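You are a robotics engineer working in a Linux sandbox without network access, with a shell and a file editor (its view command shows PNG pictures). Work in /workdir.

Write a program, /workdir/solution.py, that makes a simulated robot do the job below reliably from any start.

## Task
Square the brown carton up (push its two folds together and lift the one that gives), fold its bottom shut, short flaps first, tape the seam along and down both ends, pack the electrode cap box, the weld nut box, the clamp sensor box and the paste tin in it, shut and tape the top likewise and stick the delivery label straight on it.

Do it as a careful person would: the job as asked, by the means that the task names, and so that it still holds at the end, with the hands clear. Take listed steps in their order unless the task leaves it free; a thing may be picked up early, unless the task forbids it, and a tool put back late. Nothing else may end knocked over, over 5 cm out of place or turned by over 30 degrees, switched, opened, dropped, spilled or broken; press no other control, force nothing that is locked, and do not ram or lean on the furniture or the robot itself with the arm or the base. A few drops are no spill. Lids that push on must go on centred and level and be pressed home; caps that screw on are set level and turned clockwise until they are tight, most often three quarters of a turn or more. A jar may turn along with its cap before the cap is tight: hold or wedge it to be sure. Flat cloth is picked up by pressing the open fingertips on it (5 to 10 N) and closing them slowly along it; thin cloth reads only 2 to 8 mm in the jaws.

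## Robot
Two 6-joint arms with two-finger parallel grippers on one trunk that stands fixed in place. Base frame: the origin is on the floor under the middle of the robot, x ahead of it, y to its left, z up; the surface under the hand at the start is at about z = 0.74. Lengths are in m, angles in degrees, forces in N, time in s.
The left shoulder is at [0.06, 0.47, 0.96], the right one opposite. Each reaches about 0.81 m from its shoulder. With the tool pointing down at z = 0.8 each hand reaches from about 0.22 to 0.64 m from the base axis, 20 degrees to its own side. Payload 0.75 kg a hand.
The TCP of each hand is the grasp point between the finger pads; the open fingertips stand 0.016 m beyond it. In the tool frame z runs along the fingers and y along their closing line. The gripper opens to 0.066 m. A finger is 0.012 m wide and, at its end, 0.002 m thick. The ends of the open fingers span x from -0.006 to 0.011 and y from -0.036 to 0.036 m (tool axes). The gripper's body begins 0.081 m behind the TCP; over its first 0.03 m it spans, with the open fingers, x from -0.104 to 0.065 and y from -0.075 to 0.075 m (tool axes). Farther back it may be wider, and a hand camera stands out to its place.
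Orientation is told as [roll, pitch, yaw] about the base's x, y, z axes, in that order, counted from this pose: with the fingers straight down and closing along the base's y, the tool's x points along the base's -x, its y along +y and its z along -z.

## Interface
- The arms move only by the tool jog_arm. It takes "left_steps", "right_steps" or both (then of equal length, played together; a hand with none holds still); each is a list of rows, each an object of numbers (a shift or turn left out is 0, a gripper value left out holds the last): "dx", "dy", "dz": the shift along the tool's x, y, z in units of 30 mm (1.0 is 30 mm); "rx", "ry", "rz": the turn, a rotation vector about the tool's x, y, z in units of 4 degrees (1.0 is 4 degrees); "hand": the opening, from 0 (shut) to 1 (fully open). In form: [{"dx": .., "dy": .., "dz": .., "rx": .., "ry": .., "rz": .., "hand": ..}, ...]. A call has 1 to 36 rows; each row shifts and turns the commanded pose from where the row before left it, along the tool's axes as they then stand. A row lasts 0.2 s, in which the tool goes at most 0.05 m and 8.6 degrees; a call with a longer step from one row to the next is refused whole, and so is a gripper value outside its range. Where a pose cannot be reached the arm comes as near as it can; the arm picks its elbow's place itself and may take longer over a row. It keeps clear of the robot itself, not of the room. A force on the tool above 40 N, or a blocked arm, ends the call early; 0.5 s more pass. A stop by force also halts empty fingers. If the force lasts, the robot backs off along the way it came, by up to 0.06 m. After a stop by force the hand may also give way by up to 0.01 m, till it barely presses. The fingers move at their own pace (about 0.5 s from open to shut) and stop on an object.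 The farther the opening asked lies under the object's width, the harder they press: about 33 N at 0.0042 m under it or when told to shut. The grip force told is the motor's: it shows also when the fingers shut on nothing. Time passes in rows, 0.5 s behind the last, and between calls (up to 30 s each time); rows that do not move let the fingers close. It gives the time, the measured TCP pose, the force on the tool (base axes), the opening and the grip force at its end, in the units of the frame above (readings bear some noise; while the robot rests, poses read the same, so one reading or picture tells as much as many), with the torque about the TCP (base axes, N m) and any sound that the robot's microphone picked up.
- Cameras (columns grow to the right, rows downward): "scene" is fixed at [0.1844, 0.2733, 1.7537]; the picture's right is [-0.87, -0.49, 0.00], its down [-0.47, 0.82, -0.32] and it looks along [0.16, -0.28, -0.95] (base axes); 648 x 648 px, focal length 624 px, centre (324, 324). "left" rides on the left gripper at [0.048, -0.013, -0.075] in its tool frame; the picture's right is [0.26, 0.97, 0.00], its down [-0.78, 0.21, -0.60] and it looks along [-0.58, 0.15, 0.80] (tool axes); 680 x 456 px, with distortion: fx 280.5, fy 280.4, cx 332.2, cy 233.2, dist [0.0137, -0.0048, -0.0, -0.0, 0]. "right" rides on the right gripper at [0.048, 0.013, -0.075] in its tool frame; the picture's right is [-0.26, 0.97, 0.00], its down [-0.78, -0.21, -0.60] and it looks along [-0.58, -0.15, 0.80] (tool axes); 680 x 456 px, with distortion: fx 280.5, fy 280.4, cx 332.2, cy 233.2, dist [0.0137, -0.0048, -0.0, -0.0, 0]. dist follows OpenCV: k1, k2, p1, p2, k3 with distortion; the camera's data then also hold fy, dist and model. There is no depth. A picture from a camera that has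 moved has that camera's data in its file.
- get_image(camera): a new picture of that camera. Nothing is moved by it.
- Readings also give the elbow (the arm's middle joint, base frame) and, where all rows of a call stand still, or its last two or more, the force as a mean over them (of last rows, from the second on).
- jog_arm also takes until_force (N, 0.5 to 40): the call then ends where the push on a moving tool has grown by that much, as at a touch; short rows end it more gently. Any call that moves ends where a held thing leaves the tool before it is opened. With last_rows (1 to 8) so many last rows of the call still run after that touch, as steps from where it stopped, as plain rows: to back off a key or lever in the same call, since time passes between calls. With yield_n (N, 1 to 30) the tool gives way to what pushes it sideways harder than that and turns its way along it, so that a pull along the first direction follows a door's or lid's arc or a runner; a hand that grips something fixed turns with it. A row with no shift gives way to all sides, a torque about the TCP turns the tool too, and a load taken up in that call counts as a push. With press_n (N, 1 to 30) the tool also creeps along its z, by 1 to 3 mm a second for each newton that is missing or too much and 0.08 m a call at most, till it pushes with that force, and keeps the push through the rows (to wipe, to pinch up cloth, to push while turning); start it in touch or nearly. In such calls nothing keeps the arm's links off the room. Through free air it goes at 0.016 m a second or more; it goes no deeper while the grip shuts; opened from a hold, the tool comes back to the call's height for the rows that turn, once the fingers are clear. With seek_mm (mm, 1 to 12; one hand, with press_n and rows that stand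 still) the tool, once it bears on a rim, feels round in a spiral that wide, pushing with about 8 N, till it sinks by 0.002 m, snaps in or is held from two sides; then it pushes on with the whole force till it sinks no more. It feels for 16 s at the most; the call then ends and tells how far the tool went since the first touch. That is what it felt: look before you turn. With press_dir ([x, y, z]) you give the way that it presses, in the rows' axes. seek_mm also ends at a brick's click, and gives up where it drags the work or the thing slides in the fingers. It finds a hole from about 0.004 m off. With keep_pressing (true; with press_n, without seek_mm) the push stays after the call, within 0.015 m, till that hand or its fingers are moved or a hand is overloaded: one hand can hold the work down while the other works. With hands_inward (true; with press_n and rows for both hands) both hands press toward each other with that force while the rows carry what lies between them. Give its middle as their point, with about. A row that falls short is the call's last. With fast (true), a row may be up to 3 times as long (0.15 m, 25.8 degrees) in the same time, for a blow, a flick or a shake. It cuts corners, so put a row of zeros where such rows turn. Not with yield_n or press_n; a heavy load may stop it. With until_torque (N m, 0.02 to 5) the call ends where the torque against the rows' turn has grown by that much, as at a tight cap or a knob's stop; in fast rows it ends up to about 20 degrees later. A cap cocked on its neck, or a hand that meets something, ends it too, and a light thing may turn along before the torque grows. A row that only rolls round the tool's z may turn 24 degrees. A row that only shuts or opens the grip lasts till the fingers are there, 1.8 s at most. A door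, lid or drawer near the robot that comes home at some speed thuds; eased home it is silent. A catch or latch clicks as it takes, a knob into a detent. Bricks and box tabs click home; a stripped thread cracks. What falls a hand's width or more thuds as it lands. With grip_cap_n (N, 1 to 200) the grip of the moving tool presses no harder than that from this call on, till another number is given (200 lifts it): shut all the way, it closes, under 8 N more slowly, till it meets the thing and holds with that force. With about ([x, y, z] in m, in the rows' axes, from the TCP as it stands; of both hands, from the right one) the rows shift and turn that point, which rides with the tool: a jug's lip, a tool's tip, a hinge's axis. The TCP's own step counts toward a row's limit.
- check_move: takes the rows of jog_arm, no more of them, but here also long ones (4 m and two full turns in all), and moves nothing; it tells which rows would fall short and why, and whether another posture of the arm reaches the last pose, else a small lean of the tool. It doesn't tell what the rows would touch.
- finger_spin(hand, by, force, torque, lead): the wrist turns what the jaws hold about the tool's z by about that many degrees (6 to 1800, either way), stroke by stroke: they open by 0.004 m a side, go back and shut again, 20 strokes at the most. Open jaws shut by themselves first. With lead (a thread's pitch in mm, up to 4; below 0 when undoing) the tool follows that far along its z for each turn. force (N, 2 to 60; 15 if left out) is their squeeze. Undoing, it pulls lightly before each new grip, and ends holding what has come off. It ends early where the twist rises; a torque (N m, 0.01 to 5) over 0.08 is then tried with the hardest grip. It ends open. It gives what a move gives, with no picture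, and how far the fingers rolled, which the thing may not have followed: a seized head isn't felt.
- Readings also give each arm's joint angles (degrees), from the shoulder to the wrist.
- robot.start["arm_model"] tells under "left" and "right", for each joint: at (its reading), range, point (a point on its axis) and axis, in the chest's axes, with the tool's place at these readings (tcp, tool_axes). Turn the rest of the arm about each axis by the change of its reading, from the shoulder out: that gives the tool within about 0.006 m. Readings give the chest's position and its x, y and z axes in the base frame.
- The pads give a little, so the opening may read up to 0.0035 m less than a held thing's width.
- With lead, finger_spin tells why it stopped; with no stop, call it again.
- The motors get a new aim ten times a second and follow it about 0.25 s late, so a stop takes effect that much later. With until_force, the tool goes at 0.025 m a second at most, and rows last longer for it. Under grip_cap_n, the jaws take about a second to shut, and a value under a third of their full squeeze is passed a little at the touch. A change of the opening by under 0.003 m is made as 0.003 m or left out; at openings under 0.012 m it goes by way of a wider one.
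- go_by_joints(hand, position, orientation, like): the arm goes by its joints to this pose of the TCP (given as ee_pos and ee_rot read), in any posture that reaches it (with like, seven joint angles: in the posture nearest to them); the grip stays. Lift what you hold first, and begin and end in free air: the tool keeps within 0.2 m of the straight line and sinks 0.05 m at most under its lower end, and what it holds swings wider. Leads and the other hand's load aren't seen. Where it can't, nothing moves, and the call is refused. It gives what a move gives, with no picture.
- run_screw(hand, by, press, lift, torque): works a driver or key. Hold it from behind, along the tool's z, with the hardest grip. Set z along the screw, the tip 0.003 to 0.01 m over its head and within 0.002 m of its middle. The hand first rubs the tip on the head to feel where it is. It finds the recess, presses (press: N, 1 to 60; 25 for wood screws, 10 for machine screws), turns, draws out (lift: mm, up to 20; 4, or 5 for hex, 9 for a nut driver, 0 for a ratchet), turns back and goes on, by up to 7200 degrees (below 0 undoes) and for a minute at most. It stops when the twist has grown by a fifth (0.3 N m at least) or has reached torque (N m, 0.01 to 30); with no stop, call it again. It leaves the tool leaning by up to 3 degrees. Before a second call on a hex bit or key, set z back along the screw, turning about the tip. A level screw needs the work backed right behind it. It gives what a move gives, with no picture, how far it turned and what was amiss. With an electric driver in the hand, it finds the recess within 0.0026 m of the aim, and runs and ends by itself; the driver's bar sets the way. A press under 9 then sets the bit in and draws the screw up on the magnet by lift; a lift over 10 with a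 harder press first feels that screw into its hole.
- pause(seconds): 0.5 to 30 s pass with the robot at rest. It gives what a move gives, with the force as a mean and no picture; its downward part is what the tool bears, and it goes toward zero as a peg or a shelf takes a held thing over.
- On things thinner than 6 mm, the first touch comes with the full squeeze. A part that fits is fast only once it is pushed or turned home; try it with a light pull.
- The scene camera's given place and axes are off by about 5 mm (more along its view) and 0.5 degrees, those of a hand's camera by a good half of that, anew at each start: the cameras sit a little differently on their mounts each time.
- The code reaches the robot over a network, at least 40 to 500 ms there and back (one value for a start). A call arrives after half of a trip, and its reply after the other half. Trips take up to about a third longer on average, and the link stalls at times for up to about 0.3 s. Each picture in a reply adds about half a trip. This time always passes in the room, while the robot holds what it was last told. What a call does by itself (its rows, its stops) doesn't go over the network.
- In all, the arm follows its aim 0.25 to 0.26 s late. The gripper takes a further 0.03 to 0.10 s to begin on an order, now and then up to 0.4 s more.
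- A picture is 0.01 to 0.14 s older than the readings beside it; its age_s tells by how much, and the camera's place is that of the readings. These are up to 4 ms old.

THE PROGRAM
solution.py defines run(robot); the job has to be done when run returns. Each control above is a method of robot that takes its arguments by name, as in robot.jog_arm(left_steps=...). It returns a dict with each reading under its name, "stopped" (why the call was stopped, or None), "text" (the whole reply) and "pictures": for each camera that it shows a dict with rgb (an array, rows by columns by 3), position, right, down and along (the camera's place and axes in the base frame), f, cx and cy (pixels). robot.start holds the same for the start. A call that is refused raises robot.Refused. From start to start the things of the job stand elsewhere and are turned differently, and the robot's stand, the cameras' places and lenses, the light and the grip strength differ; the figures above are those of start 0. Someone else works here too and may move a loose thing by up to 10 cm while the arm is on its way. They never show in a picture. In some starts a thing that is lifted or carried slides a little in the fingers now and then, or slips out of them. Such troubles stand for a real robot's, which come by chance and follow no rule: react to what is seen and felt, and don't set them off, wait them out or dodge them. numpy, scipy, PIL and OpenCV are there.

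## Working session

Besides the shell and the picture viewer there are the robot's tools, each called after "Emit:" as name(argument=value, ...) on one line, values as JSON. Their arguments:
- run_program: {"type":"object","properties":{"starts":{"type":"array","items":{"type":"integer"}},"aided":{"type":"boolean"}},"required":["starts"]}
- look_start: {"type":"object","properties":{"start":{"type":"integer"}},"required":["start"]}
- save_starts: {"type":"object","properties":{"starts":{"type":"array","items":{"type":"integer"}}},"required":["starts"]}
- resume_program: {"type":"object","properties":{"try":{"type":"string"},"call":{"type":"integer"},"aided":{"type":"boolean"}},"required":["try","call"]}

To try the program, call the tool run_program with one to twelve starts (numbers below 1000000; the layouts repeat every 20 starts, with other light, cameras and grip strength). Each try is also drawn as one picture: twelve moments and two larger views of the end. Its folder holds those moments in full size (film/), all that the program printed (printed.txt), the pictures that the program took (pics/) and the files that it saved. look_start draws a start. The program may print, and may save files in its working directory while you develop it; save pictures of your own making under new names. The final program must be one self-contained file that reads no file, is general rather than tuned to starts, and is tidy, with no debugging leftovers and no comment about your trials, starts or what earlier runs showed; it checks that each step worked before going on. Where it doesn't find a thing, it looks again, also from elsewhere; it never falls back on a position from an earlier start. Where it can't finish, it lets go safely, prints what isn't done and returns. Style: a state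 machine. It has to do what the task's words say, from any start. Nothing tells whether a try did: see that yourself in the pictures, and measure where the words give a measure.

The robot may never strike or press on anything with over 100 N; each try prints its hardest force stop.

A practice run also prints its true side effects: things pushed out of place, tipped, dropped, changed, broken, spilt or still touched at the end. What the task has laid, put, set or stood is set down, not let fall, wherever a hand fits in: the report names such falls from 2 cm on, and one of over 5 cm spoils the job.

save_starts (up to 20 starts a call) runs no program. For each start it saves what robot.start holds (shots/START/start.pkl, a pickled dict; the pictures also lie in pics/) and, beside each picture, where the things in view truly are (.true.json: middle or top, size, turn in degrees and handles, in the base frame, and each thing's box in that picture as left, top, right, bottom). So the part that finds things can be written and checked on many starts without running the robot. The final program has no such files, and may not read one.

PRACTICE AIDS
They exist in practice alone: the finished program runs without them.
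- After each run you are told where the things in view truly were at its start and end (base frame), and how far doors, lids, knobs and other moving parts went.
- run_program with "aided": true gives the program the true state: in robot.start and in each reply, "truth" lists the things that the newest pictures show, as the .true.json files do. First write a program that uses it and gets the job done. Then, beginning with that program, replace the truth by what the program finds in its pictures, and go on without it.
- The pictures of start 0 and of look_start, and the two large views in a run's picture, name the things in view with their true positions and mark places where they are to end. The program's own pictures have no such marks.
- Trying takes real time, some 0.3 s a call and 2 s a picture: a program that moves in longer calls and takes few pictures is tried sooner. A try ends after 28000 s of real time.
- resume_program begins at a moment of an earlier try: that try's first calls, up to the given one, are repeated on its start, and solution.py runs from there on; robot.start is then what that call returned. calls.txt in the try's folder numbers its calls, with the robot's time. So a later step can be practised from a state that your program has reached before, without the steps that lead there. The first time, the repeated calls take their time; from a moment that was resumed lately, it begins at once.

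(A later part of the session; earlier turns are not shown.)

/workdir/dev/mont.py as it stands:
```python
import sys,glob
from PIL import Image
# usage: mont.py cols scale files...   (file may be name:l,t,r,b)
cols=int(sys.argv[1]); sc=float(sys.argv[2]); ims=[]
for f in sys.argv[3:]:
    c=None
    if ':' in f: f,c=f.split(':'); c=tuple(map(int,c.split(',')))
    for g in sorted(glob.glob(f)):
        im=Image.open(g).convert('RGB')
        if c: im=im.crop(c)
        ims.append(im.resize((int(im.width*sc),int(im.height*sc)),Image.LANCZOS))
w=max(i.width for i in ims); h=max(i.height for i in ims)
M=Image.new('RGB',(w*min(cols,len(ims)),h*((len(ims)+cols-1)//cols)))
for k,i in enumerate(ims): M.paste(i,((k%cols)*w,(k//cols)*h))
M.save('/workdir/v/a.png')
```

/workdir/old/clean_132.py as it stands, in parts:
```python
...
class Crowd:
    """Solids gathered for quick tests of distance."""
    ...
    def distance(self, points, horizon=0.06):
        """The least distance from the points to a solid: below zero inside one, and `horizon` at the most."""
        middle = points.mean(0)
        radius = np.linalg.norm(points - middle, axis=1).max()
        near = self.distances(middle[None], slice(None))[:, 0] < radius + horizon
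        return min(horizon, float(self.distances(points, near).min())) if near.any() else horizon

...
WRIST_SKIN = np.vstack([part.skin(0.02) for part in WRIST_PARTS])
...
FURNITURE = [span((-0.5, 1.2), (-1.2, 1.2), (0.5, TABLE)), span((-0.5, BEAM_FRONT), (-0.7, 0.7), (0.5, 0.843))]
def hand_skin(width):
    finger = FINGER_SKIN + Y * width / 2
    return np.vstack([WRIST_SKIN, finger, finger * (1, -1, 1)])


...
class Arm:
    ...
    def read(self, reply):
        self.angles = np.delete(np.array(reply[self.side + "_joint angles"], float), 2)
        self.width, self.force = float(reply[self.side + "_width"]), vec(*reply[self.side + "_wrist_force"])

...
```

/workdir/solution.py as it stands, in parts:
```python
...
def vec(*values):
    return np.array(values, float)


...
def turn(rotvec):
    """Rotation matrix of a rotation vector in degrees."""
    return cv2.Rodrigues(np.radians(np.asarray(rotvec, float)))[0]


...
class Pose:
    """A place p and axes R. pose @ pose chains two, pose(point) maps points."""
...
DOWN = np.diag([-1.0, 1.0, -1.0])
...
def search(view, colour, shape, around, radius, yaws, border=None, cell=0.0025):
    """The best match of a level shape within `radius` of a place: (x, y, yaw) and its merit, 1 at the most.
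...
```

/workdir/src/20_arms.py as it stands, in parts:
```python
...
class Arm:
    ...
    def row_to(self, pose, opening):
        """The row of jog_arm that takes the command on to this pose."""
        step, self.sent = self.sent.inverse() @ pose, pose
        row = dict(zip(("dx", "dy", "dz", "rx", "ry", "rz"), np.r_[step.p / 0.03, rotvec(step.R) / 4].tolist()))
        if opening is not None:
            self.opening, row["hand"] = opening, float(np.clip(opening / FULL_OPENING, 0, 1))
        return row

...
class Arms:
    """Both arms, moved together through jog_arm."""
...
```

View /workdir/runs/132_start110/film.png

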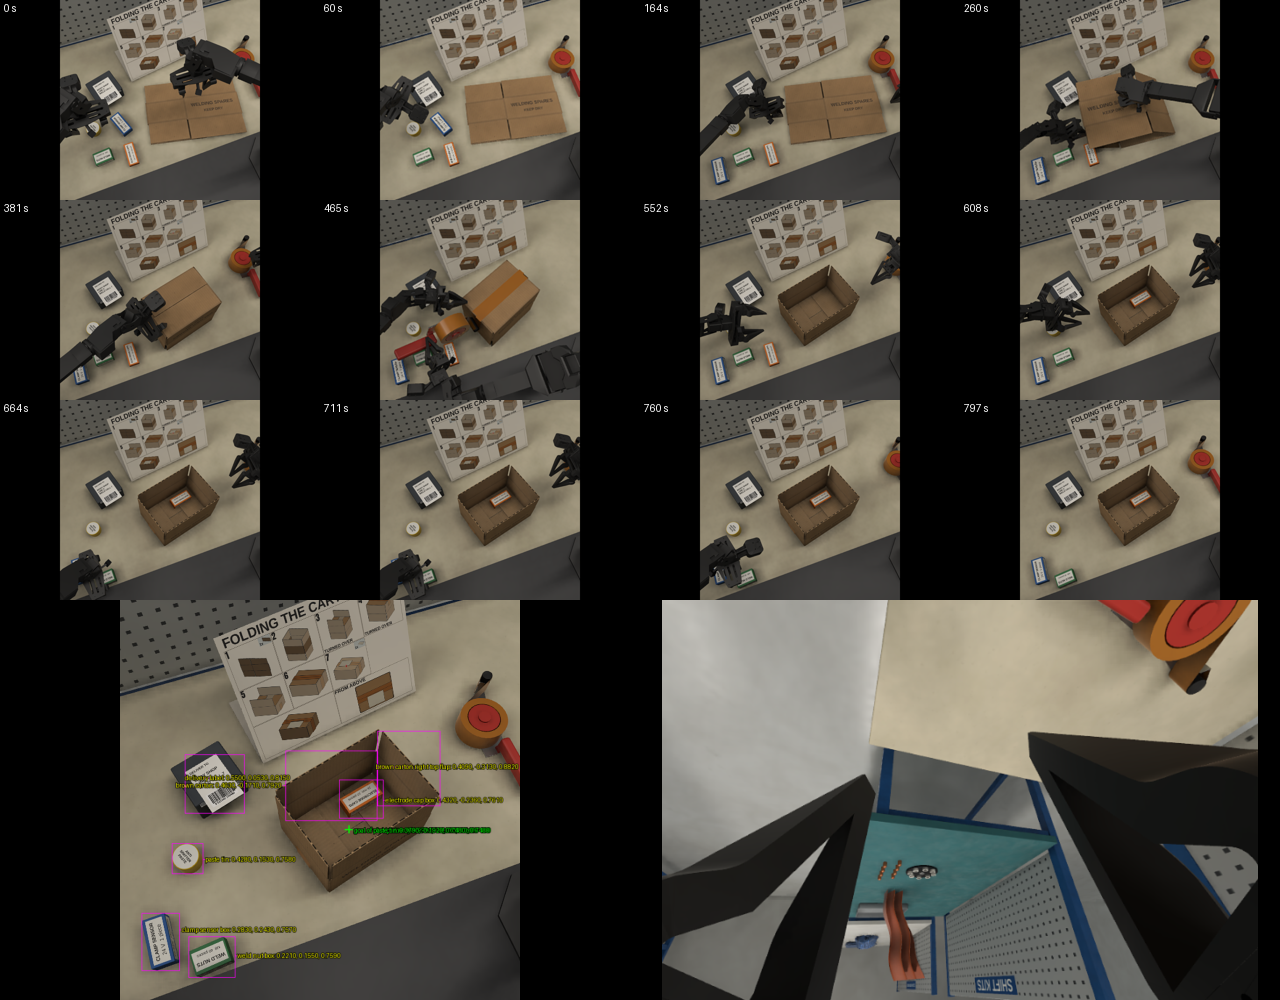

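```bash
cd /workdir; P=runs/132_start110/pics; python dev/mont.py 4 0.56 $P/268_scene.png $P/269_left.png $P/281_scene.png $P/282_left.png $P/284_scene.png $P/285_left.png $P/298_scene.png $P/299_left.png $P/312_scene.png $P/313_left.png $P/326_scene.png $P/327_left.png; sed -n '/^def locate/,/^def [a-z]*(/p;/^def search/,/^def fit/p' src/40_fit.py; cat $P/299_left.json; awk '$1>=240 && $1<=290' runs/132_start110/calls.txt | tr '\n' ';'
```

```text
def search(view, colour, shape, around, radius, yaws, border=None, cell=0.0025):
    """The best match of a level shape within `radius` of a place: (x, y, yaw) and its merit, 1 at the most.

    The shape has `colour` inside, and round it another one or, if given, that of `border`.
    """
    base = np.vstack(shape(vec(*around[:2], 0)))
    height = base[:, 2].mean()

    def footprint(points):
        rays = points - view.pose.p
        return ((view.pose.p + rays * (height - view.pose.p[2]) / rays[:, 2:])[:, :2] - around[:2]) / cell

    if view.pose.p[2] < base[:, 2].max() + max(0.05, np.ptp(base[:, 2])):
        return None, -np.inf
    half = int(1.1 * np.linalg.norm(footprint(base), axis=1).max()) + 7
    steps = np.arange(-half - int(radius / cell), half + int(radius / cell) + 1) * cell
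    ground = np.stack([*np.meshgrid(around[0] + steps, around[1] + steps), np.full((len(steps),) * 2, height)], -1)
    pixels = np.where(view.depths(ground)[..., None] > 0.03, view.pixels(ground), -9)
    within = sample(likeness(view, colour), pixels)
    if colour in WHITES:
        within = np.clip(cv2.morphologyEx(within, cv2.MORPH_CLOSE, np.ones((3, 3))), -1, 1)
    beside = -within if border is None else 2 * np.maximum(sample(likeness(view, border), pixels), 0) - 1
    best = (None, -np.inf)
    for yaw in yaws:
        inside = silhouette([footprint(piece) + half for piece in shape(vec(*around[:2], yaw))], (2 * half + 1,) * 2)
        ring = cv2.dilate(inside, np.ones((9, 9) if border is None else (5, 5))) - inside
        merits = sum(cv2.matchTemplate(image, (part / (2 * part.sum())).astype(np.float32), cv2.TM_CCORR)
                     for image, part in ((within, inside), (beside, ring)))
        _, merit, _, (column, row) = cv2.minMaxLoc(merits)
        if merit > best[1]:
            best = (vec(*ground[row + half, column + half, :2], yaw), merit)
    return best


def outline(view, pieces):
    """Points on the outline of some convex pieces, as mixtures of their corners, and the outward normals there."""
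    first = np.cumsum([0] + [len(piece) for piece in pieces])
    ahead = [i for i, piece in enumerate(pieces) if view.depths(piece).min() > 0.02]
    corners = view.pixels(np.vstack(pieces))
    mixtures, normals = [np.zeros((0, first[-1]))], [np.zeros((0, 2))]
    for i in ahead:
        hull = first[i] + cv2.convexHull(corners[first[i]:first[i + 1]].astype(np.float32), returnPoints=False).ravel()
        for a, b in zip(hull, np.roll(hull, -1)):
            edge = corners[b] - corners[a]
            count = min(int(norm(edge) / 4 + 0.6), 60)
            mixture = np.zeros((count, first[-1]))
            mixture[:, b] = (np.arange(count) + 0.5) / max(count, 1)
            mixture[:, a] = 1 - mixture[:, b]
            mixtures.append(mixture)
            normals.append(np.tile(vec(edge[1], -edge[0]) / max(norm(edge), 1e-9), (count, 1)))
    mixtures, normals = np.vstack(mixtures), np.vstack(normals)
    pixels = view.pixels(mixtures @ np.vstack(pieces))
    mixtures, normals, pixels = (part[view.shows(pixels, 8)] for part in (mixtures, normals, pixels))
    if len(pixels):
        mask = silhouette([corners[first[i]:first[i + 1]] for i in ahead], view.size)
        free = ~sample(mask, pixels[:, None] + normals[:, None] * vec(2, 4, 6)[:, None]).any(1)
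        mixtures, normals = mixtures[free], normals[free]
    return mixtures, normals


def bordered(view, colour, pieces):
    """The share of the outline of some convex pieces that has a colour just outside it."""
    mixtures, normals = outline(view, pieces)
    if len(normals) < 8:
        return 0
    points = mixtures @ np.vstack(pieces)
    steps = np.outer(view.focal[0] / view.depths(points), np.linspace(0, 0.005, 6))
    return np.mean(sample(likeness(view, colour), view.pixels(points)[:, None] + normals[:, None] * steps[..., None]).max(1) > 0)


def edge_offsets(like, pixels, normals, reach):
    """How far along each normal the nearest strong step from 1 to -1 lies, and whether there is one."""
    steps = np.arange(-np.ceil(reach.max()) - 4, np.ceil(reach.max()) + 4.1, 0.5)
    profiles = sample(like, pixels[:, None] + normals[:, None] * steps[:, None])
    kernel = np.r_[np.ones(5), 0, -np.ones(5)] / 5
    drops = cv2.filter2D(profiles, -1, kernel[None].astype(np.float32))
    peaks = (drops >= np.roll(drops, 1, 1)) & (drops >= np.roll(drops, -1, 1)) & (drops > 1.1)
    peaks &= np.abs(steps) <= reach[:, None]
    best = np.argmax(peaks * (drops + 1 - np.abs(steps) / reach[:, None]), 1)
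    near = np.maximum(drops - 0.8 * drops[np.arange(len(best)), best, None], 0) * (np.abs(steps - steps[best, None]) < 2)
    return (near * steps).sum(1) / np.maximum(near.sum(1), 1e-9), peaks.any(1)


def fit(views, colour, shape, guess, spread, reach=0.015):
def locate(views, colour, shape, known, yaws, least, border=None, reach=0.006):
    """(x, y, yaw) of a level shape, at the place that the views bear out best; None if they do not show it.

    A shape with a `known` place is looked for there first, and then round about it.
    """
    def fitted(guess):
        place, shares = fit(views, colour, shape, guess, (0.01, 0.01, 8), reach)
        if border and not any(bordered(view, border, shape(place)) > 0.25 for view in views):
            shares[:] = 0
        return np.sum(shares[shares > 0.55] ** 4), shares.max(), place

    found = []
    if known is not None:
        support, share, place = fitted(known)
        if share > 0.93:
            return place
        if share > 0.8:
            found.append((support, place))
    for view in views:
        guess, merit = search(view, colour, shape, *((TABLE_MIDDLE, 0.6) if known is None else (known, 0.22)), yaws, border)
        if merit > least / 2:
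            guess, merit = search(view, colour, shape, guess, np.ptp(np.vstack(shape(guess)), axis=0).max() / 2, yaws, border)
        if merit > least:
            support, share, place = fitted(guess)
            if support > 0.13:
                found.append((support, place))
            if support > 0.5 * min(len(views), 4):
                break
    return max(found, key=lambda option: option[0], default=(0, None))[1]
{"position": [0.2343, 0.1118, 0.9281], "right": [-0.9519, -0.3059, 0.019], "down": [-0.2367, 0.7733, 0.5883], "along": [-0.1946, 0.5555, -0.8085], "f": 280.5, "cx": 332.2, "cy": 233.2, "fy": 280.4, "dist": [0.0137, -0.0048, -0.0, -0.0, 0], "model": "radial", "age_s": 0.014}240 619.6 s jog_arm;241 621.0 s jog_arm;242 623.5 s jog_arm;243 626.1 s jog_arm;244 631.2 s jog_arm;245 632.8 s jog_arm;246 633.0 s get_image;247 633.3 s get_image;248 633.6 s get_image;249 637.9 s jog_arm;250 638.1 s get_image;251 638.4 s get_image;252 640.7 s jog_arm;253 640.9 s get_image;254 641.2 s get_image;255 643.1 s jog_arm;256 644.2 s jog_arm;257 645.3 s jog_arm;258 647.9 s jog_arm;259 650.4 s jog_arm;260 653.4 s jog_arm;261 654.5 s go_by_joints;262 656.0 s jog_arm;263 656.2 s get_image;264 656.5 s get_image;265 656.8 s get_image;266 663.8 s jog_arm;267 664.0 s get_image;268 664.3 s get_image;269 666.1 s jog_arm;270 667.4 s jog_arm;271 668.5 s jog_arm;272 671.0 s jog_arm;273 673.6 s jog_arm;274 678.6 s jog_arm;275 679.6 s go_by_joints;276 681.2 s jog_arm;277 681.4 s get_image;278 681.7 s get_image;279 682.0 s get_image;280 686.5 s jog_arm;281 686.7 s get_image;282 687.0 s get_image;283 688.8 s jog_arm;284 690.0 s jog_arm;285 691.1 s jog_arm;286 693.7 s jog_arm;287 696.2 s jog_arm;288 699.6 s jog_arm;289 700.6 s go_by_joints;290 702.2 s jog_arm;
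```

View /workdir/v/a.png

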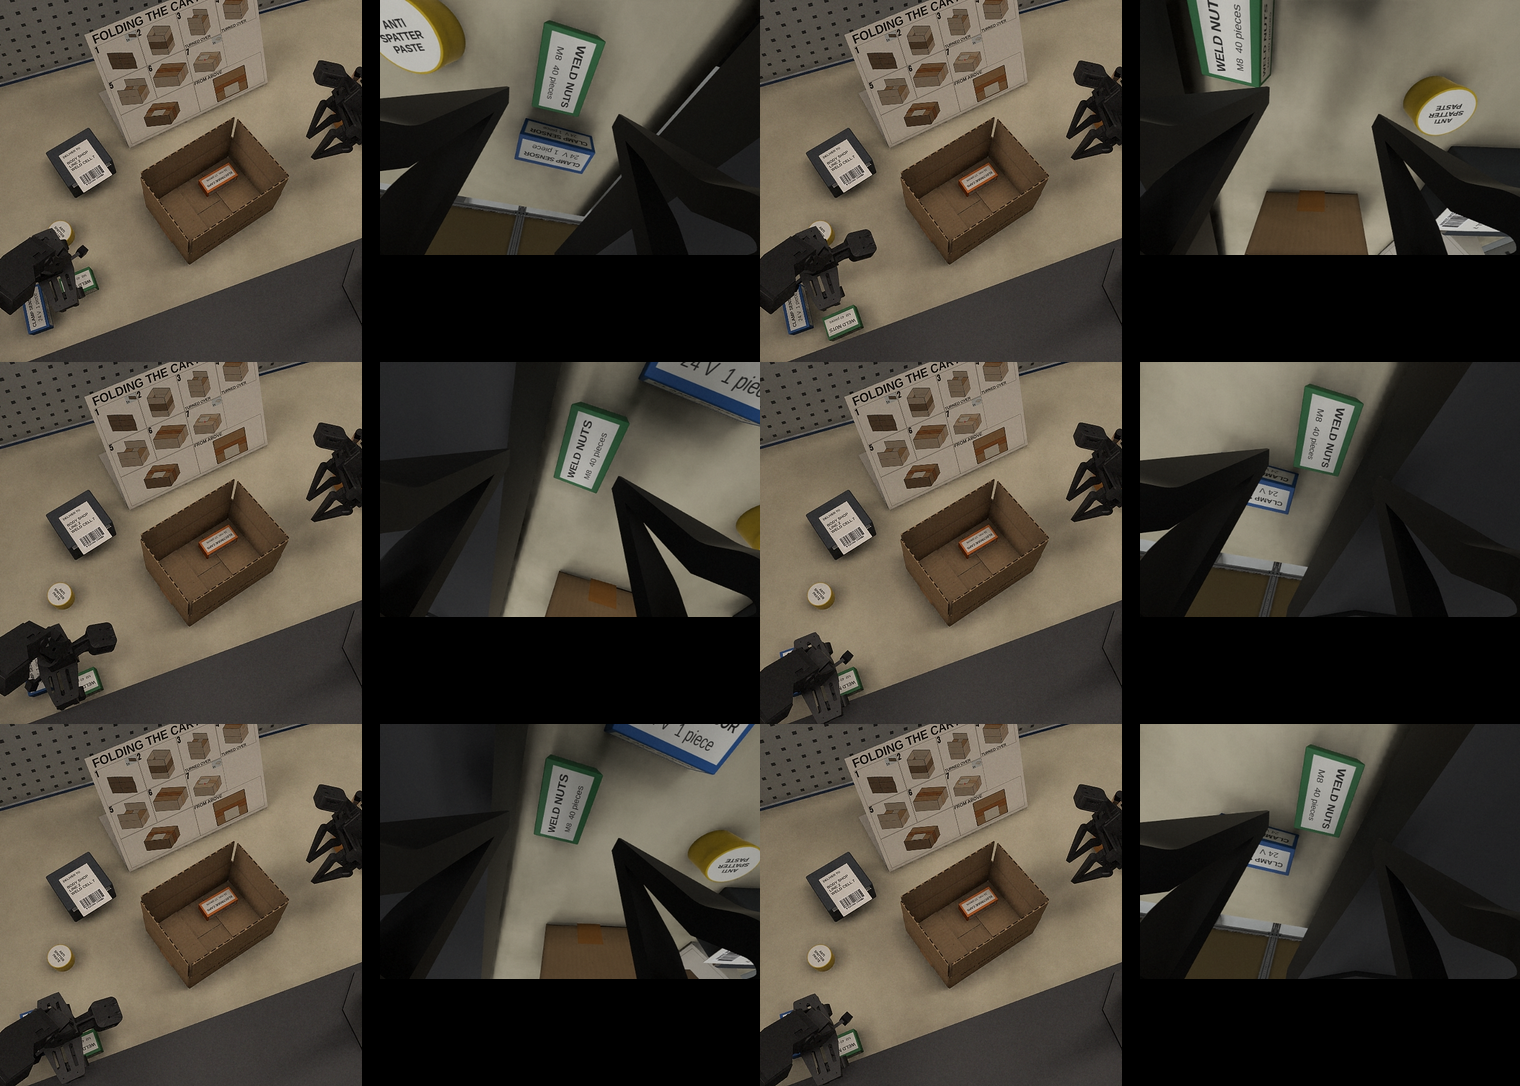

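```bash
cd /workdir; awk '$1>=205 && $1<=245' runs/132_start110/calls.txt | tr '\n' ';'; echo; grep -h "out of reach\|short" runs/12[59]*/log.txt | grep -v "fold_short" | cut -c1-220 | head; sed -n '1,/^class Load/p' src/20_arms.py | grep -v '^$' | head -120; grep -n -A8 "^FURNITURE" src/15_solids.py src/16_things.py; cat dev/t1.py | head -30
```

```text
205 542.8 s jog_arm;206 548.0 s jog_arm;207 551.9 s jog_arm;208 552.1 s get_image;209 552.4 s get_image;210 552.7 s get_image;211 558.3 s jog_arm;212 563.7 s jog_arm;213 563.9 s get_image;214 564.2 s get_image;215 567.7 s jog_arm;216 569.4 s jog_arm;217 571.7 s jog_arm;218 579.8 s jog_arm;219 580.7 s jog_arm;220 586.6 s jog_arm;221 587.5 s jog_arm;222 588.4 s jog_arm;223 589.3 s jog_arm;224 590.2 s jog_arm;225 591.1 s jog_arm;226 592.0 s jog_arm;227 593.1 s jog_arm;228 598.0 s jog_arm;229 598.2 s get_image;230 598.5 s get_image;231 604.5 s jog_arm;232 608.2 s jog_arm;233 608.4 s get_image;234 608.7 s get_image;235 609.0 s get_image;236 614.0 s jog_arm;237 614.2 s get_image;238 614.5 s get_image;239 617.9 s jog_arm;240 619.6 s jog_arm;241 621.0 s jog_arm;242 623.5 s jog_arm;243 626.1 s jog_arm;244 631.2 s jog_arm;245 632.8 s jog_arm;
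# ---------------------------------------------------------------- arms
UPPER_ARM, FOREARM, HAND = vec(0.06, 0, 0.3), 0.3, 0.2
JOINT_RANGE = np.array([[-165, 165], [-98, 67], [17, 173], [-168, 168], [-98, 112], [-168, 168]], float)
FRICTION = vec(0.11, 0.12, 0.36, 0.22, 0.22, 0.16)
FRICTION_PER_NM = vec(0, 0.08, 0, 0, 0, 0)
SAG_PER_NM = vec(0, 0.18, 0.06, 0.7, 0.3, 0.8)
GIVE_PER_NM = vec(0.85, 0.22, 0.25, 1.0, 0.8, 1.0)
FARTHEST_AIM = 0.048
def shoulder(side):
    return vec(0.06, -0.47 * SIDES[side], 0.96)
def chain(side, q):
    """Tool pose, and a point on each joint's axis with that axis."""
    s = SIDES[side]
    base = turn(s * q[0] * Z)
    upper = base @ turn(q[1] * Y)
    fore = base @ turn((q[1] + q[2]) * Y)
    elbow = shoulder(side) + upper @ UPPER_ARM
    wrist = elbow + FOREARM * fore[:, 2]
    rolled = fore @ turn(s * q[3] * Z)
    R = rolled @ turn(q[4] * Y) @ turn(s * q[5] * Z)
    points = np.array([shoulder(side), shoulder(side), elbow, wrist, wrist, wrist])
    axes = np.array([s * Z, base[:, 1], base[:, 1], s * fore[:, 2], rolled[:, 1], s * R[:, 2]])
    return Pose(wrist + HAND * R[:, 2], R), points, axes
def forward(side, q):
    return chain(side, q)[0]
def postures(side, pose):
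    """The joint angles that give a tool pose, whatever their ranges: with the wrist bent down, and bent up."""
    s = SIDES[side]
    w = pose.p - HAND * pose.R[:, 2] - shoulder(side)
    a, b = norm(UPPER_ARM), FOREARM
    cosine = (w @ w - a * a - b * b) / (2 * a * b)
    if abs(cosine) > 1:
        return []
    bend, crank = np.degrees(np.arccos(cosine)), heading(UPPER_ARM[[2, 0]])
    lean = heading((w[2], np.hypot(w[0], w[1]))) - heading((a + b * cosine, b * sind(bend))) - crank
    M = (turn(heading(w) * Z) @ turn((lean + bend + crank) * Y)).T @ pose.R
    pitch = np.degrees(np.arccos(np.clip(M[2, 2], -1, 1)))
    roll, spin = heading(M[:2, 2]), heading((-M[2, 0], M[2, 1]))
    return [vec(s * heading(w), lean, bend + crank, s * wrap(roll + flip), sign * pitch, s * wrap(spin + flip))
            for flip, sign in ((0, 1), (180, -1))]
def inverse(side, pose, near=None):
    """Joint angles for a tool pose (nearest to `near`, else with the wrist bent down), or None."""
    q = min(postures(side, pose), key=lambda q: -q[4] if near is None else np.abs(q - near).sum(), default=None)
    return q if q is not None and np.all(q >= JOINT_RANGE[:, 0]) and np.all(q <= JOINT_RANGE[:, 1]) else None
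class Load:
src/15_solids.py:65:FURNITURE = [span((-0.5, 1.2), (-1.2, 1.2), (0.5, TABLE)), span((-0.5, BEAM_FRONT), (-0.7, 0.7), (0.5, 0.843))]
src/15_solids.py-66-
src/15_solids.py-67-
src/15_solids.py-68-def hand_skin(width):
src/15_solids.py-69-    finger = FINGER_SKIN + Y * width / 2
src/15_solids.py-70-    return np.vstack([WRIST_SKIN, finger, finger * (1, -1, 1)])
src/15_solids.py-71-
src/15_solids.py-72-
src/15_solids.py-73-def hand_solids(width):
exec(open('/workdir/dev/off.py').read())
from PIL import Image
import types
m=types.ModuleType('sol'); m.__dict__.update(globals()); sys.modules['sol']=m
def loadview(J,f):
    cam=f[:-4].split('_')[-1]
    j=json.load(open(f[:-4]+'.json')); j['rgb']=np.array(Image.open(f).convert('RGB'))
    v=View(cam,j)
    if cam in SIDES: v.angles=min(postures(cam,v.told@CAMERA_ON_TOOL[cam].inverse()),key=lambda q:-q[4])
    v.correct(J.bench.errors[cam]); v.table=J.bench.tones[cam]
    return v
if __name__=='__main__':
    d='/workdir/runs/094_start12/'
    J,n,st=pickle.load(open(d+'state_85.pkl','rb'))
    vs=[loadview(J,d+'pics/'+f) for f in ('115_scene.png','117_right.png','116_left.png')]
    J.arms.left.angles=vs[2].angles
    g=J.arms.left.load.grip
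    for sub_ in (vs[:2],vs[:1],vs[1:2],vs):
        J.bench.find_label_grip(sub_,g)
    g2=Pose(LABEL_PINCH+(0.004,0,0),turn(18*Z))@Pose(-LABEL_PINCH)@g
    r=J.bench.find_label_grip(vs[:2],g2); print(r.gap(g))
    c=J.bench.carton
    pl=level((*c.wall('back').p[:2], c.wall('back').p[2]+CARD/2), c.place[2]-90)
    vs=[loadview(J,d+'pics/'+f) for f in ('185_scene.png','186_right.png')]
    r=J.bench.find_stuck_label(vs,pl); print(place_of(pl),place_of(r))
```

```bash
cd /workdir; grep -n "BEAM_FRONT" src/*.py; sed -n 55,66p src/15_solids.py; sed -n '/    def rehearse/,/^def /p' src/20_arms.py | head -60; cat > dev/probe.py <<'E'

def run(robot):
    arms=Arms(robot); f=open('log.txt','w')
    first=True
    for side,ys in (('left',(0.05,0.155,0.3)),('right',(0.03,))):
        arm=arms[side]
        for y in ys:
            for yaw,roll in ((0,0),(180,0),(90,0),(270,0),(90,15),(90,-15),(90,30),(90,-30)):
                out=[]
                for x in (0.20,0.22,0.24,0.26):
                    R=turn(yaw*Z)@turn(roll*X)@DOWN
                    a=copy.copy(arm); a.sent=arm.pose
                    rows=[a.row_to(Pose(vec(0.33,y,0.95),R),None)]+[a.row_to(Pose(vec(x,y,z),R),None) for z in np.arange(0.88,0.755,-0.01)]
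                    try: t=robot.check_move(**{side+'_steps':rows})['text']
                    except robot.Refused as e: t='REF '+str(e)
                    print(side,y,yaw,roll,x,'|',t.replace('\n',' / '),file=f)
    f.close()
E
cat src/*.py dev/probe.py > solution.py; python -m py_compile solution.py
```

```text
src/15_solids.py:64:BEAM_FRONT = 0.173
src/15_solids.py:65:FURNITURE = [span((-0.5, 1.2), (-1.2, 1.2), (0.5, TABLE)), span((-0.5, BEAM_FRONT), (-0.7, 0.7), (0.5, 0.843))]
src/15_solids.py:141:        depth = BEAM_FRONT - np.vstack(self.pieces())[:, 0].min()
WRIST_PARTS = [span((-0.026, 0.026), (-0.075, 0.075), (-0.112, -0.081)),
               span((0.026, 0.066), (-0.03, 0.03), (-0.112, -0.078)),
               span((-0.107, -0.026), (-0.022, 0.022), (-0.13, -0.081)),
               span((-0.045, 0.035), (-0.036, 0.036), (-0.22, -0.112))]
WRIST_SKIN = np.vstack([part.skin(0.02) for part in WRIST_PARTS])
FINGER_SKIN = np.array([(x * (1 + 22 * back), y * (0.003 + 0.38 * back), 0.016 - back)
                        for back in np.linspace(0, 0.09, 8) for x in (-0.006, 0.009) for y in (0, 1)])
FOREARM_PART = span((-0.032, 0.032), (-0.036, 0.036), (-0.33, 0))
FOREARM_SKIN = FOREARM_PART.skin(0.04)
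BEAM_FRONT = 0.173
FURNITURE = [span((-0.5, 1.2), (-1.2, 1.2), (0.5, TABLE)), span((-0.5, BEAM_FRONT), (-0.7, 0.7), (0.5, 0.843))]

    def rehearse(self, keys, clear, touched, bend, bar):
        """How well the arm would get through the keys (1 at best, below 0 if not at all), and its joint path.

        It is to keep off the crowd `clear`; only its fingers may touch the crowd `touched`.
        Ways that do no better than `bar` are not followed up.
        """
        best = (-np.inf, None)
        if not all(postures(self.side, key.pose + -self.shift) for key in keys):
            return best
        keys = filled_in(keys)
        for first in postures(self.side, keys[0].pose + -self.shift):
            path = self.line(first, keys)
            if path:
                straightest = min(map(least_bend, [first] + path, path))
                merit, width = min(1, (straightest - 2) / 12, *map(comfort, path)) - 0.1 * (first[4] * bend < 0), self.width
                for q, key in zip(path, keys):
                    width = width if key.opening is None else key.opening
                    if merit > max(bar, best[0]):
                        merit = min(merit, self.clearance(q, clear, width) / 0.02, self.clearance(q, touched, None) / 0.015)
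                best = max(best, (merit, path), key=lambda found: found[0])
        return best


def other(side):
```

Emit:
resume_program(try="132_start110", call=1, aided=true)

```text
start 110: the program ran to its end; ended at 32 s after 128 calls; force stops 0; side effects: none; picture: runs/133_start110/film.png
truly, at the start (base frame, m): brown carton middle [0.399, -0.195, 0.742], turned -102.0 degrees; electrode cap box middle [0.278, 0.036, 0.754], turned 0.0 degrees; brown carton inside top [0.355, -0.185, 0.828], turned -102.0 degrees; weld nut box middle [0.303, 0.143, 0.759], turned 94.0 degrees; clamp sensor box middle [0.411, 0.039, 0.757], turned 21.0 degrees; paste tin middle [0.428, 0.153, 0.758], turned -156.0 degrees; delivery label middle [0.55, 0.053, 0.815], turned -74.0 degrees; brown carton left wall middle [0.406, -0.16, 0.749], turned to 2.0 degrees (shut 90.0, open 0.0); brown carton left bottom flap middle [0.318, -0.141, 0.749], turned to 0.0 degrees (shut 90.0, open 0.0); brown carton front bottom flap middle [0.307, -0.174, 0.742], turned to 0.0 degrees (shut 90.0, open 0.0); brown carton back wall middle [0.362, -0.36, 0.752], turned to 178.0 degrees (shut 90.0, open 0.0); brown carton back bottom flap middle [0.27, -0.34, 0.752], turned to 0.0 degrees (shut 90.0, open 0.0); brown carton left top flap middle [0.494, -0.18, 0.749], turned to 0.0 degrees (shut 90.0, open 0.0); brown carton front top flap middle [0.49, -0.215, 0.742], turned to 0.0 degrees (shut 90.0, open 0.0); brown carton back top flap middle [0.454, -0.381, 0.752], turned to 0.0 degrees (shut 90.0, open 0.0); label feeder middle [0.575, 0.06, 0.777], turned -74.0 degrees
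truly, at the end (base frame, m): brown carton middle [0.399, -0.195, 0.742], turned -102.0 degrees; electrode cap box middle [0.278, 0.036, 0.754], turned 0.0 degrees; brown carton inside top [0.355, -0.185, 0.828], turned -102.0 degrees; weld nut box middle [0.303, 0.143, 0.759], turned 94.0 degrees; clamp sensor box middle [0.411, 0.039, 0.757], turned 21.0 degrees; paste tin middle [0.428, 0.153, 0.758], turned -156.0 degrees; delivery label middle [0.55, 0.053, 0.815], turned -74.0 degrees; brown carton left wall middle [0.406, -0.16, 0.749], turned to 2.0 degrees (shut 90.0, open 0.0); brown carton left bottom flap middle [0.318, -0.141, 0.749], turned to 0.0 degrees (shut 90.0, open 0.0); brown carton front bottom flap middle [0.307, -0.174, 0.742], turned to 0.0 degrees (shut 90.0, open 0.0); brown carton back wall middle [0.362, -0.36, 0.752], turned to 178.0 degrees (shut 90.0, open 0.0); brown carton back bottom flap middle [0.27, -0.34, 0.752], turned to 0.0 degrees (shut 90.0, open 0.0); brown carton left top flap middle [0.494, -0.18, 0.749], turned to 0.0 degrees (shut 90.0, open 0.0); brown carton front top flap middle [0.49, -0.215, 0.742], turned to 0.0 degrees (shut 90.0, open 0.0); brown carton back top flap middle [0.454, -0.381, 0.752], turned to 0.0 degrees (shut 90.0, open 0.0); leaflet middle [0.724, -0.253, 0.873], turned -81.0 degrees
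truly, parts that move: brown carton left wall turns from 90 (shut) to 0 (open) degrees: 2 at the start, 2 to 2 on the way, 2 at the end; brown carton left bottom flap turns from 90 (shut) to 0 (open) degrees: 0 at the start, 0 to 0 on the way, 0 at the end; brown carton front bottom flap turns from 90 (shut) to 0 (open) degrees: 0 at the start, 0 to 0 on the way, 0 at the end; brown carton back wall turns from 90 (shut) to 0 (open) degrees: 178 at the start, 178 to 178 on the way, 178 at the end; brown carton back bottom flap turns from 90 (shut) to 0 (open) degrees: 0 at the start, 0 to 0 on the way, 0 at the end; brown carton left top flap turns from 90 (shut) to 0 (open) degrees: 0 at the start, 0 to 0 on the way, 0 at the end; brown carton front top flap turns from 90 (shut) to 0 (open) degrees: 0 at the start, 0 to 0 on the way, 0 at the end; brown carton back top flap turns from 90 (shut) to 0 (open) degrees: 0 at the start, 0 to 0 on the way, 0 at the end
```

```bash
cd /workdir; wc runs/133*/log.txt; grep "^left 0.155 90 0 " runs/133*/log.txt | cut -c1-900
```

```text
  128  5184 24263 runs/133_start110/log.txt
left 0.155 90 0 0.2 | left hand would fall short: row 5, 6, 7, 8, 9, 10, 11, 12, 13, 14 (row 5: the arm would meet the robot's body; short by 0.008 m and 0.0 degrees; no clear posture reaches the last pose from here)
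left 0.155 90 0 0.22 | left hand would fall short: row 7, 8, 9, 10, 11, 12, 13, 14 (row 7: the arm would meet the robot's body; short by 0.004 m and 0.0 degrees; no clear posture reaches the last pose from here; it does with the tool turned by [-21.0, 21.0, 0.0] degrees about the base axes)
left 0.155 90 0 0.24 | left hand would fall short: row 14 (row 14: the arm would meet the robot's body; short by 0.008 m and 0.0 degrees; no clear posture reaches the last pose from here; it does with the tool turned by [-11.0, 11.0, 0.0] degrees about the base axes)
left 0.155 90 0 0.26 | every row is in reach
```

```bash
cd /workdir; cp old/clean_132.py solution.py; cat > dev/ko.py <<'E'
import re,collections
T=collections.OrderedDict()
for l in open('/workdir/runs/133_start110/log.txt'):
    k,t=l.split('|'); s,y,yaw,roll,x=k.split()
    m=re.search(r"\(row (\d+): ([^;]*); short by ([\d.]+)",t)
    T.setdefault((s,y,yaw,roll),[]).append('   ok   ' if not m else '%.2f%s%3d'%(0.88-0.01*(int(m[1])-2),'B' if 'body' in m[2] else '?',float(m[3])*1000))
for k,v in T.items(): print('%-24s'%' '.join(k),*v,sep=' | ')
E
python dev/ko.py
```

```text
left 0.05 0 0            | 0.79B  9 | 0.76B 12 |    ok    |    ok   
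left 0.05 180 0          | 0.89?258 | 0.89?258 | 0.89?258 | 0.89?258
left 0.05 90 0           | 0.85B  9 | 0.83B  5 | 0.76B  9 |    ok   
left 0.05 270 0          | 0.85B  9 | 0.83B  5 | 0.76B 10 |    ok   
left 0.05 90 15          | 0.84B 10 | 0.80B  5 |    ok    |    ok   
left 0.05 90 -15         | 0.87? 12 | 0.84B  7 | 0.81B 11 | 0.78B 11
left 0.05 90 30          | 0.83B 10 |    ok    |    ok    |    ok   
left 0.05 90 -30         | 0.88?113 | 0.88? 98 | 0.88? 78 | 0.88? 64
left 0.155 0 0           | 0.79B  9 | 0.76B 10 |    ok    |    ok   
left 0.155 180 0         | 0.89?187 | 0.89?187 | 0.89?187 | 0.89?187
left 0.155 90 0          | 0.85B  8 | 0.83B  4 | 0.76B  8 |    ok   
left 0.155 270 0         | 0.85B  7 | 0.83B  4 | 0.76B  9 |    ok   
left 0.155 90 15         | 0.84B  9 | 0.80B  8 |    ok    |    ok   
left 0.155 90 -15        | 0.87? 11 | 0.84B  5 | 0.81B  9 | 0.78B  9
left 0.155 90 30         | 0.83B  9 |    ok    |    ok    |    ok   
left 0.155 90 -30        | 0.88?113 | 0.88? 99 | 0.88? 82 | 0.88? 64
left 0.3 0 0             | 0.79B  6 | 0.76B  9 |    ok    |    ok   
left 0.3 180 0           | 0.89? 97 | 0.89? 97 | 0.89? 97 | 0.89? 97
left 0.3 90 0            | 0.85B  6 | 0.82B 13 | 0.76B  6 |    ok   
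left 0.3 270 0           | 0.85B  6 | 0.83B  4 | 0.76B  6 |    ok   
left 0.3 90 15           | 0.84B  6 | 0.80B  5 |    ok    |    ok   
left 0.3 90 -15          | 0.86B  5 | 0.84B  5 | 0.81B  9 | 0.78B  9
left 0.3 90 30           | 0.83B  7 |    ok    |    ok    |    ok   
left 0.3 90 -30          | 0.88? 69 | 0.88? 53 | 0.88? 39 | 0.88? 26
right 0.03 0 0           | 0.78B  4 |    ok    |    ok    |    ok   
right 0.03 180 0         | 0.77B 10 |    ok    |    ok    |    ok   
right 0.03 90 0          | 0.84B  6 | 0.81B 10 |    ok    |    ok   
right 0.03 270 0         | 0.84B  6 | 0.81B  9 |    ok    |    ok   
right 0.03 90 15         | 0.89? 22 | 0.89? 22 | 0.89? 22 | 0.89? 22
right 0.03 90 -15        | 0.85B  5 | 0.82B 12 | 0.80B  6 | 0.77B  9
right 0.03 90 30         | 0.89? 40 | 0.89? 40 | 0.89? 40 | 0.89? 40
right 0.03 90 -30        | 0.85B  6 | 0.83B 12 | 0.82B  8 | 0.80B  4
```

```bash
cd /workdir; cat > dev/ko2.py <<'E'
exec(open('/workdir/old/clean_132.py').read())
exec(open('/workdir/dev/ko.py').read().split('for k,v in T')[0])
beam=Crowd(FURNITURE[1:])
def cl(x,y,z,yaw,roll,skin): return beam.distance(Pose(vec(x,y,z),turn(yaw*Z)@turn(roll*X)@DOWN)(skin))*1000
for (s,y,yaw,roll),v in T.items():
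    if y not in('0.155','0.03'): continue
    o=[]
    for x,c in zip((.2,.22,.24,.26),v):
        if '?' in c: o.append('     -     '); continue
        z=0.76 if 'ok' in c else float(c[:4])+float(c[5:])/2000
        o.append('%s %3.0f w%3.0f'%('ok' if 'ok' in c else 'B ',cl(x,float(y),z,float(yaw),float(roll),hand_skin(.066)),cl(x,float(y),z,float(yaw),float(roll),WRIST_SKIN)))
    print('%-20s'%' '.join((s,y,yaw,roll)),*o,sep=' | ')
E
python dev/ko2.py; sed -n '/    def things/,/^    def [a-z_]*(/p' src/60_bench.py; grep -n "FURNITURE" src/*.py
```

```text
left 0.155 0 0       | B    5 w 29 | B    0 w  0 | ok   1 w  1 | ok  21 w 21
left 0.155 180 0     |      -      |      -      |      -      |      -     
left 0.155 90 0      | B   -5 w 60 | B    1 w 60 | B   -3 w  2 | ok  12 w 12
left 0.155 270 0     | B   -6 w 60 | B    1 w 60 | B   -3 w  2 | ok  12 w 12
left 0.155 90 15     | B   -5 w 60 | B    4 w 55 | ok  20 w 21 | ok  38 w 38
left 0.155 90 -15    |      -      | B    0 w 58 | B    3 w 30 | B    0 w  0
left 0.155 90 30     | B   -6 w 60 | ok   8 w 33 | ok  28 w 49 | ok  48 w 60
left 0.155 90 -30    |      -      |      -      |      -      |      -     
right 0.03 0 0       | B    3 w 17 | ok  -5 w -5 | ok   1 w  1 | ok  21 w 21
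right 0.03 180 0     | B   11 w 13 | ok  -2 w -2 | ok  -2 w -2 | ok  -2 w -2
right 0.03 90 0      | B   -9 w 60 | B   -4 w 53 | ok  -3 w -2 | ok  12 w 12
right 0.03 270 0     | B   -9 w 60 | B   -4 w 52 | ok  -3 w -2 | ok  12 w 12
right 0.03 90 15     |      -      |      -      |      -      |      -     
right 0.03 90 -15    | B   -4 w 60 | B   -8 w 42 | B   -4 w 19 | B   -6 w -6
right 0.03 90 30     |      -      |      -      |      -      |      -     
right 0.03 90 -30    | B   -7 w 43 | B   -8 w 26 | B   -7 w 14 | B  -11 w -8
    def things(self, *without):
        """The solids of all that stands on the table."""
        solids = self.fixtures + self.feeder
        if "items" not in without:
            solids += [item.solid() for item in self.items if item.pose and item not in without]
        if self.carton and "carton" not in without:
            solids += self.carton.solids()
        if self.gun and "gun" not in without:
            solids += [part.moved(self.gun) for part in GUN_PARTS]
        if self.label and "label" not in without:
            solids.append(Solid(self.label, LABEL_SIZE))
        return solids

    def dropped(self, thing, pose):
src/15_solids.py:65:FURNITURE = [span((-0.5, 1.2), (-1.2, 1.2), (0.5, TABLE)), span((-0.5, BEAM_FRONT), (-0.7, 0.7), (0.5, 0.843))]
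src/20_arms.py:414:        crowd = Crowd(things + FURNITURE + self[other(side)].solids())
src/65_hands.py:46:        clear, touched = Crowd(clear), Crowd(list(touched) + FURNITURE)
src/65_hands.py:97:        crowd = Crowd(self.bench.things() + FURNITURE + self.arms[other(side)].solids())
src/65_hands.py:118:        crowd = Crowd(things + FURNITURE + self.arms[other(side)].solids())
src/70_job.py:589:        crowd = Crowd(self.bench.things(item) + FURNITURE[1:])
```

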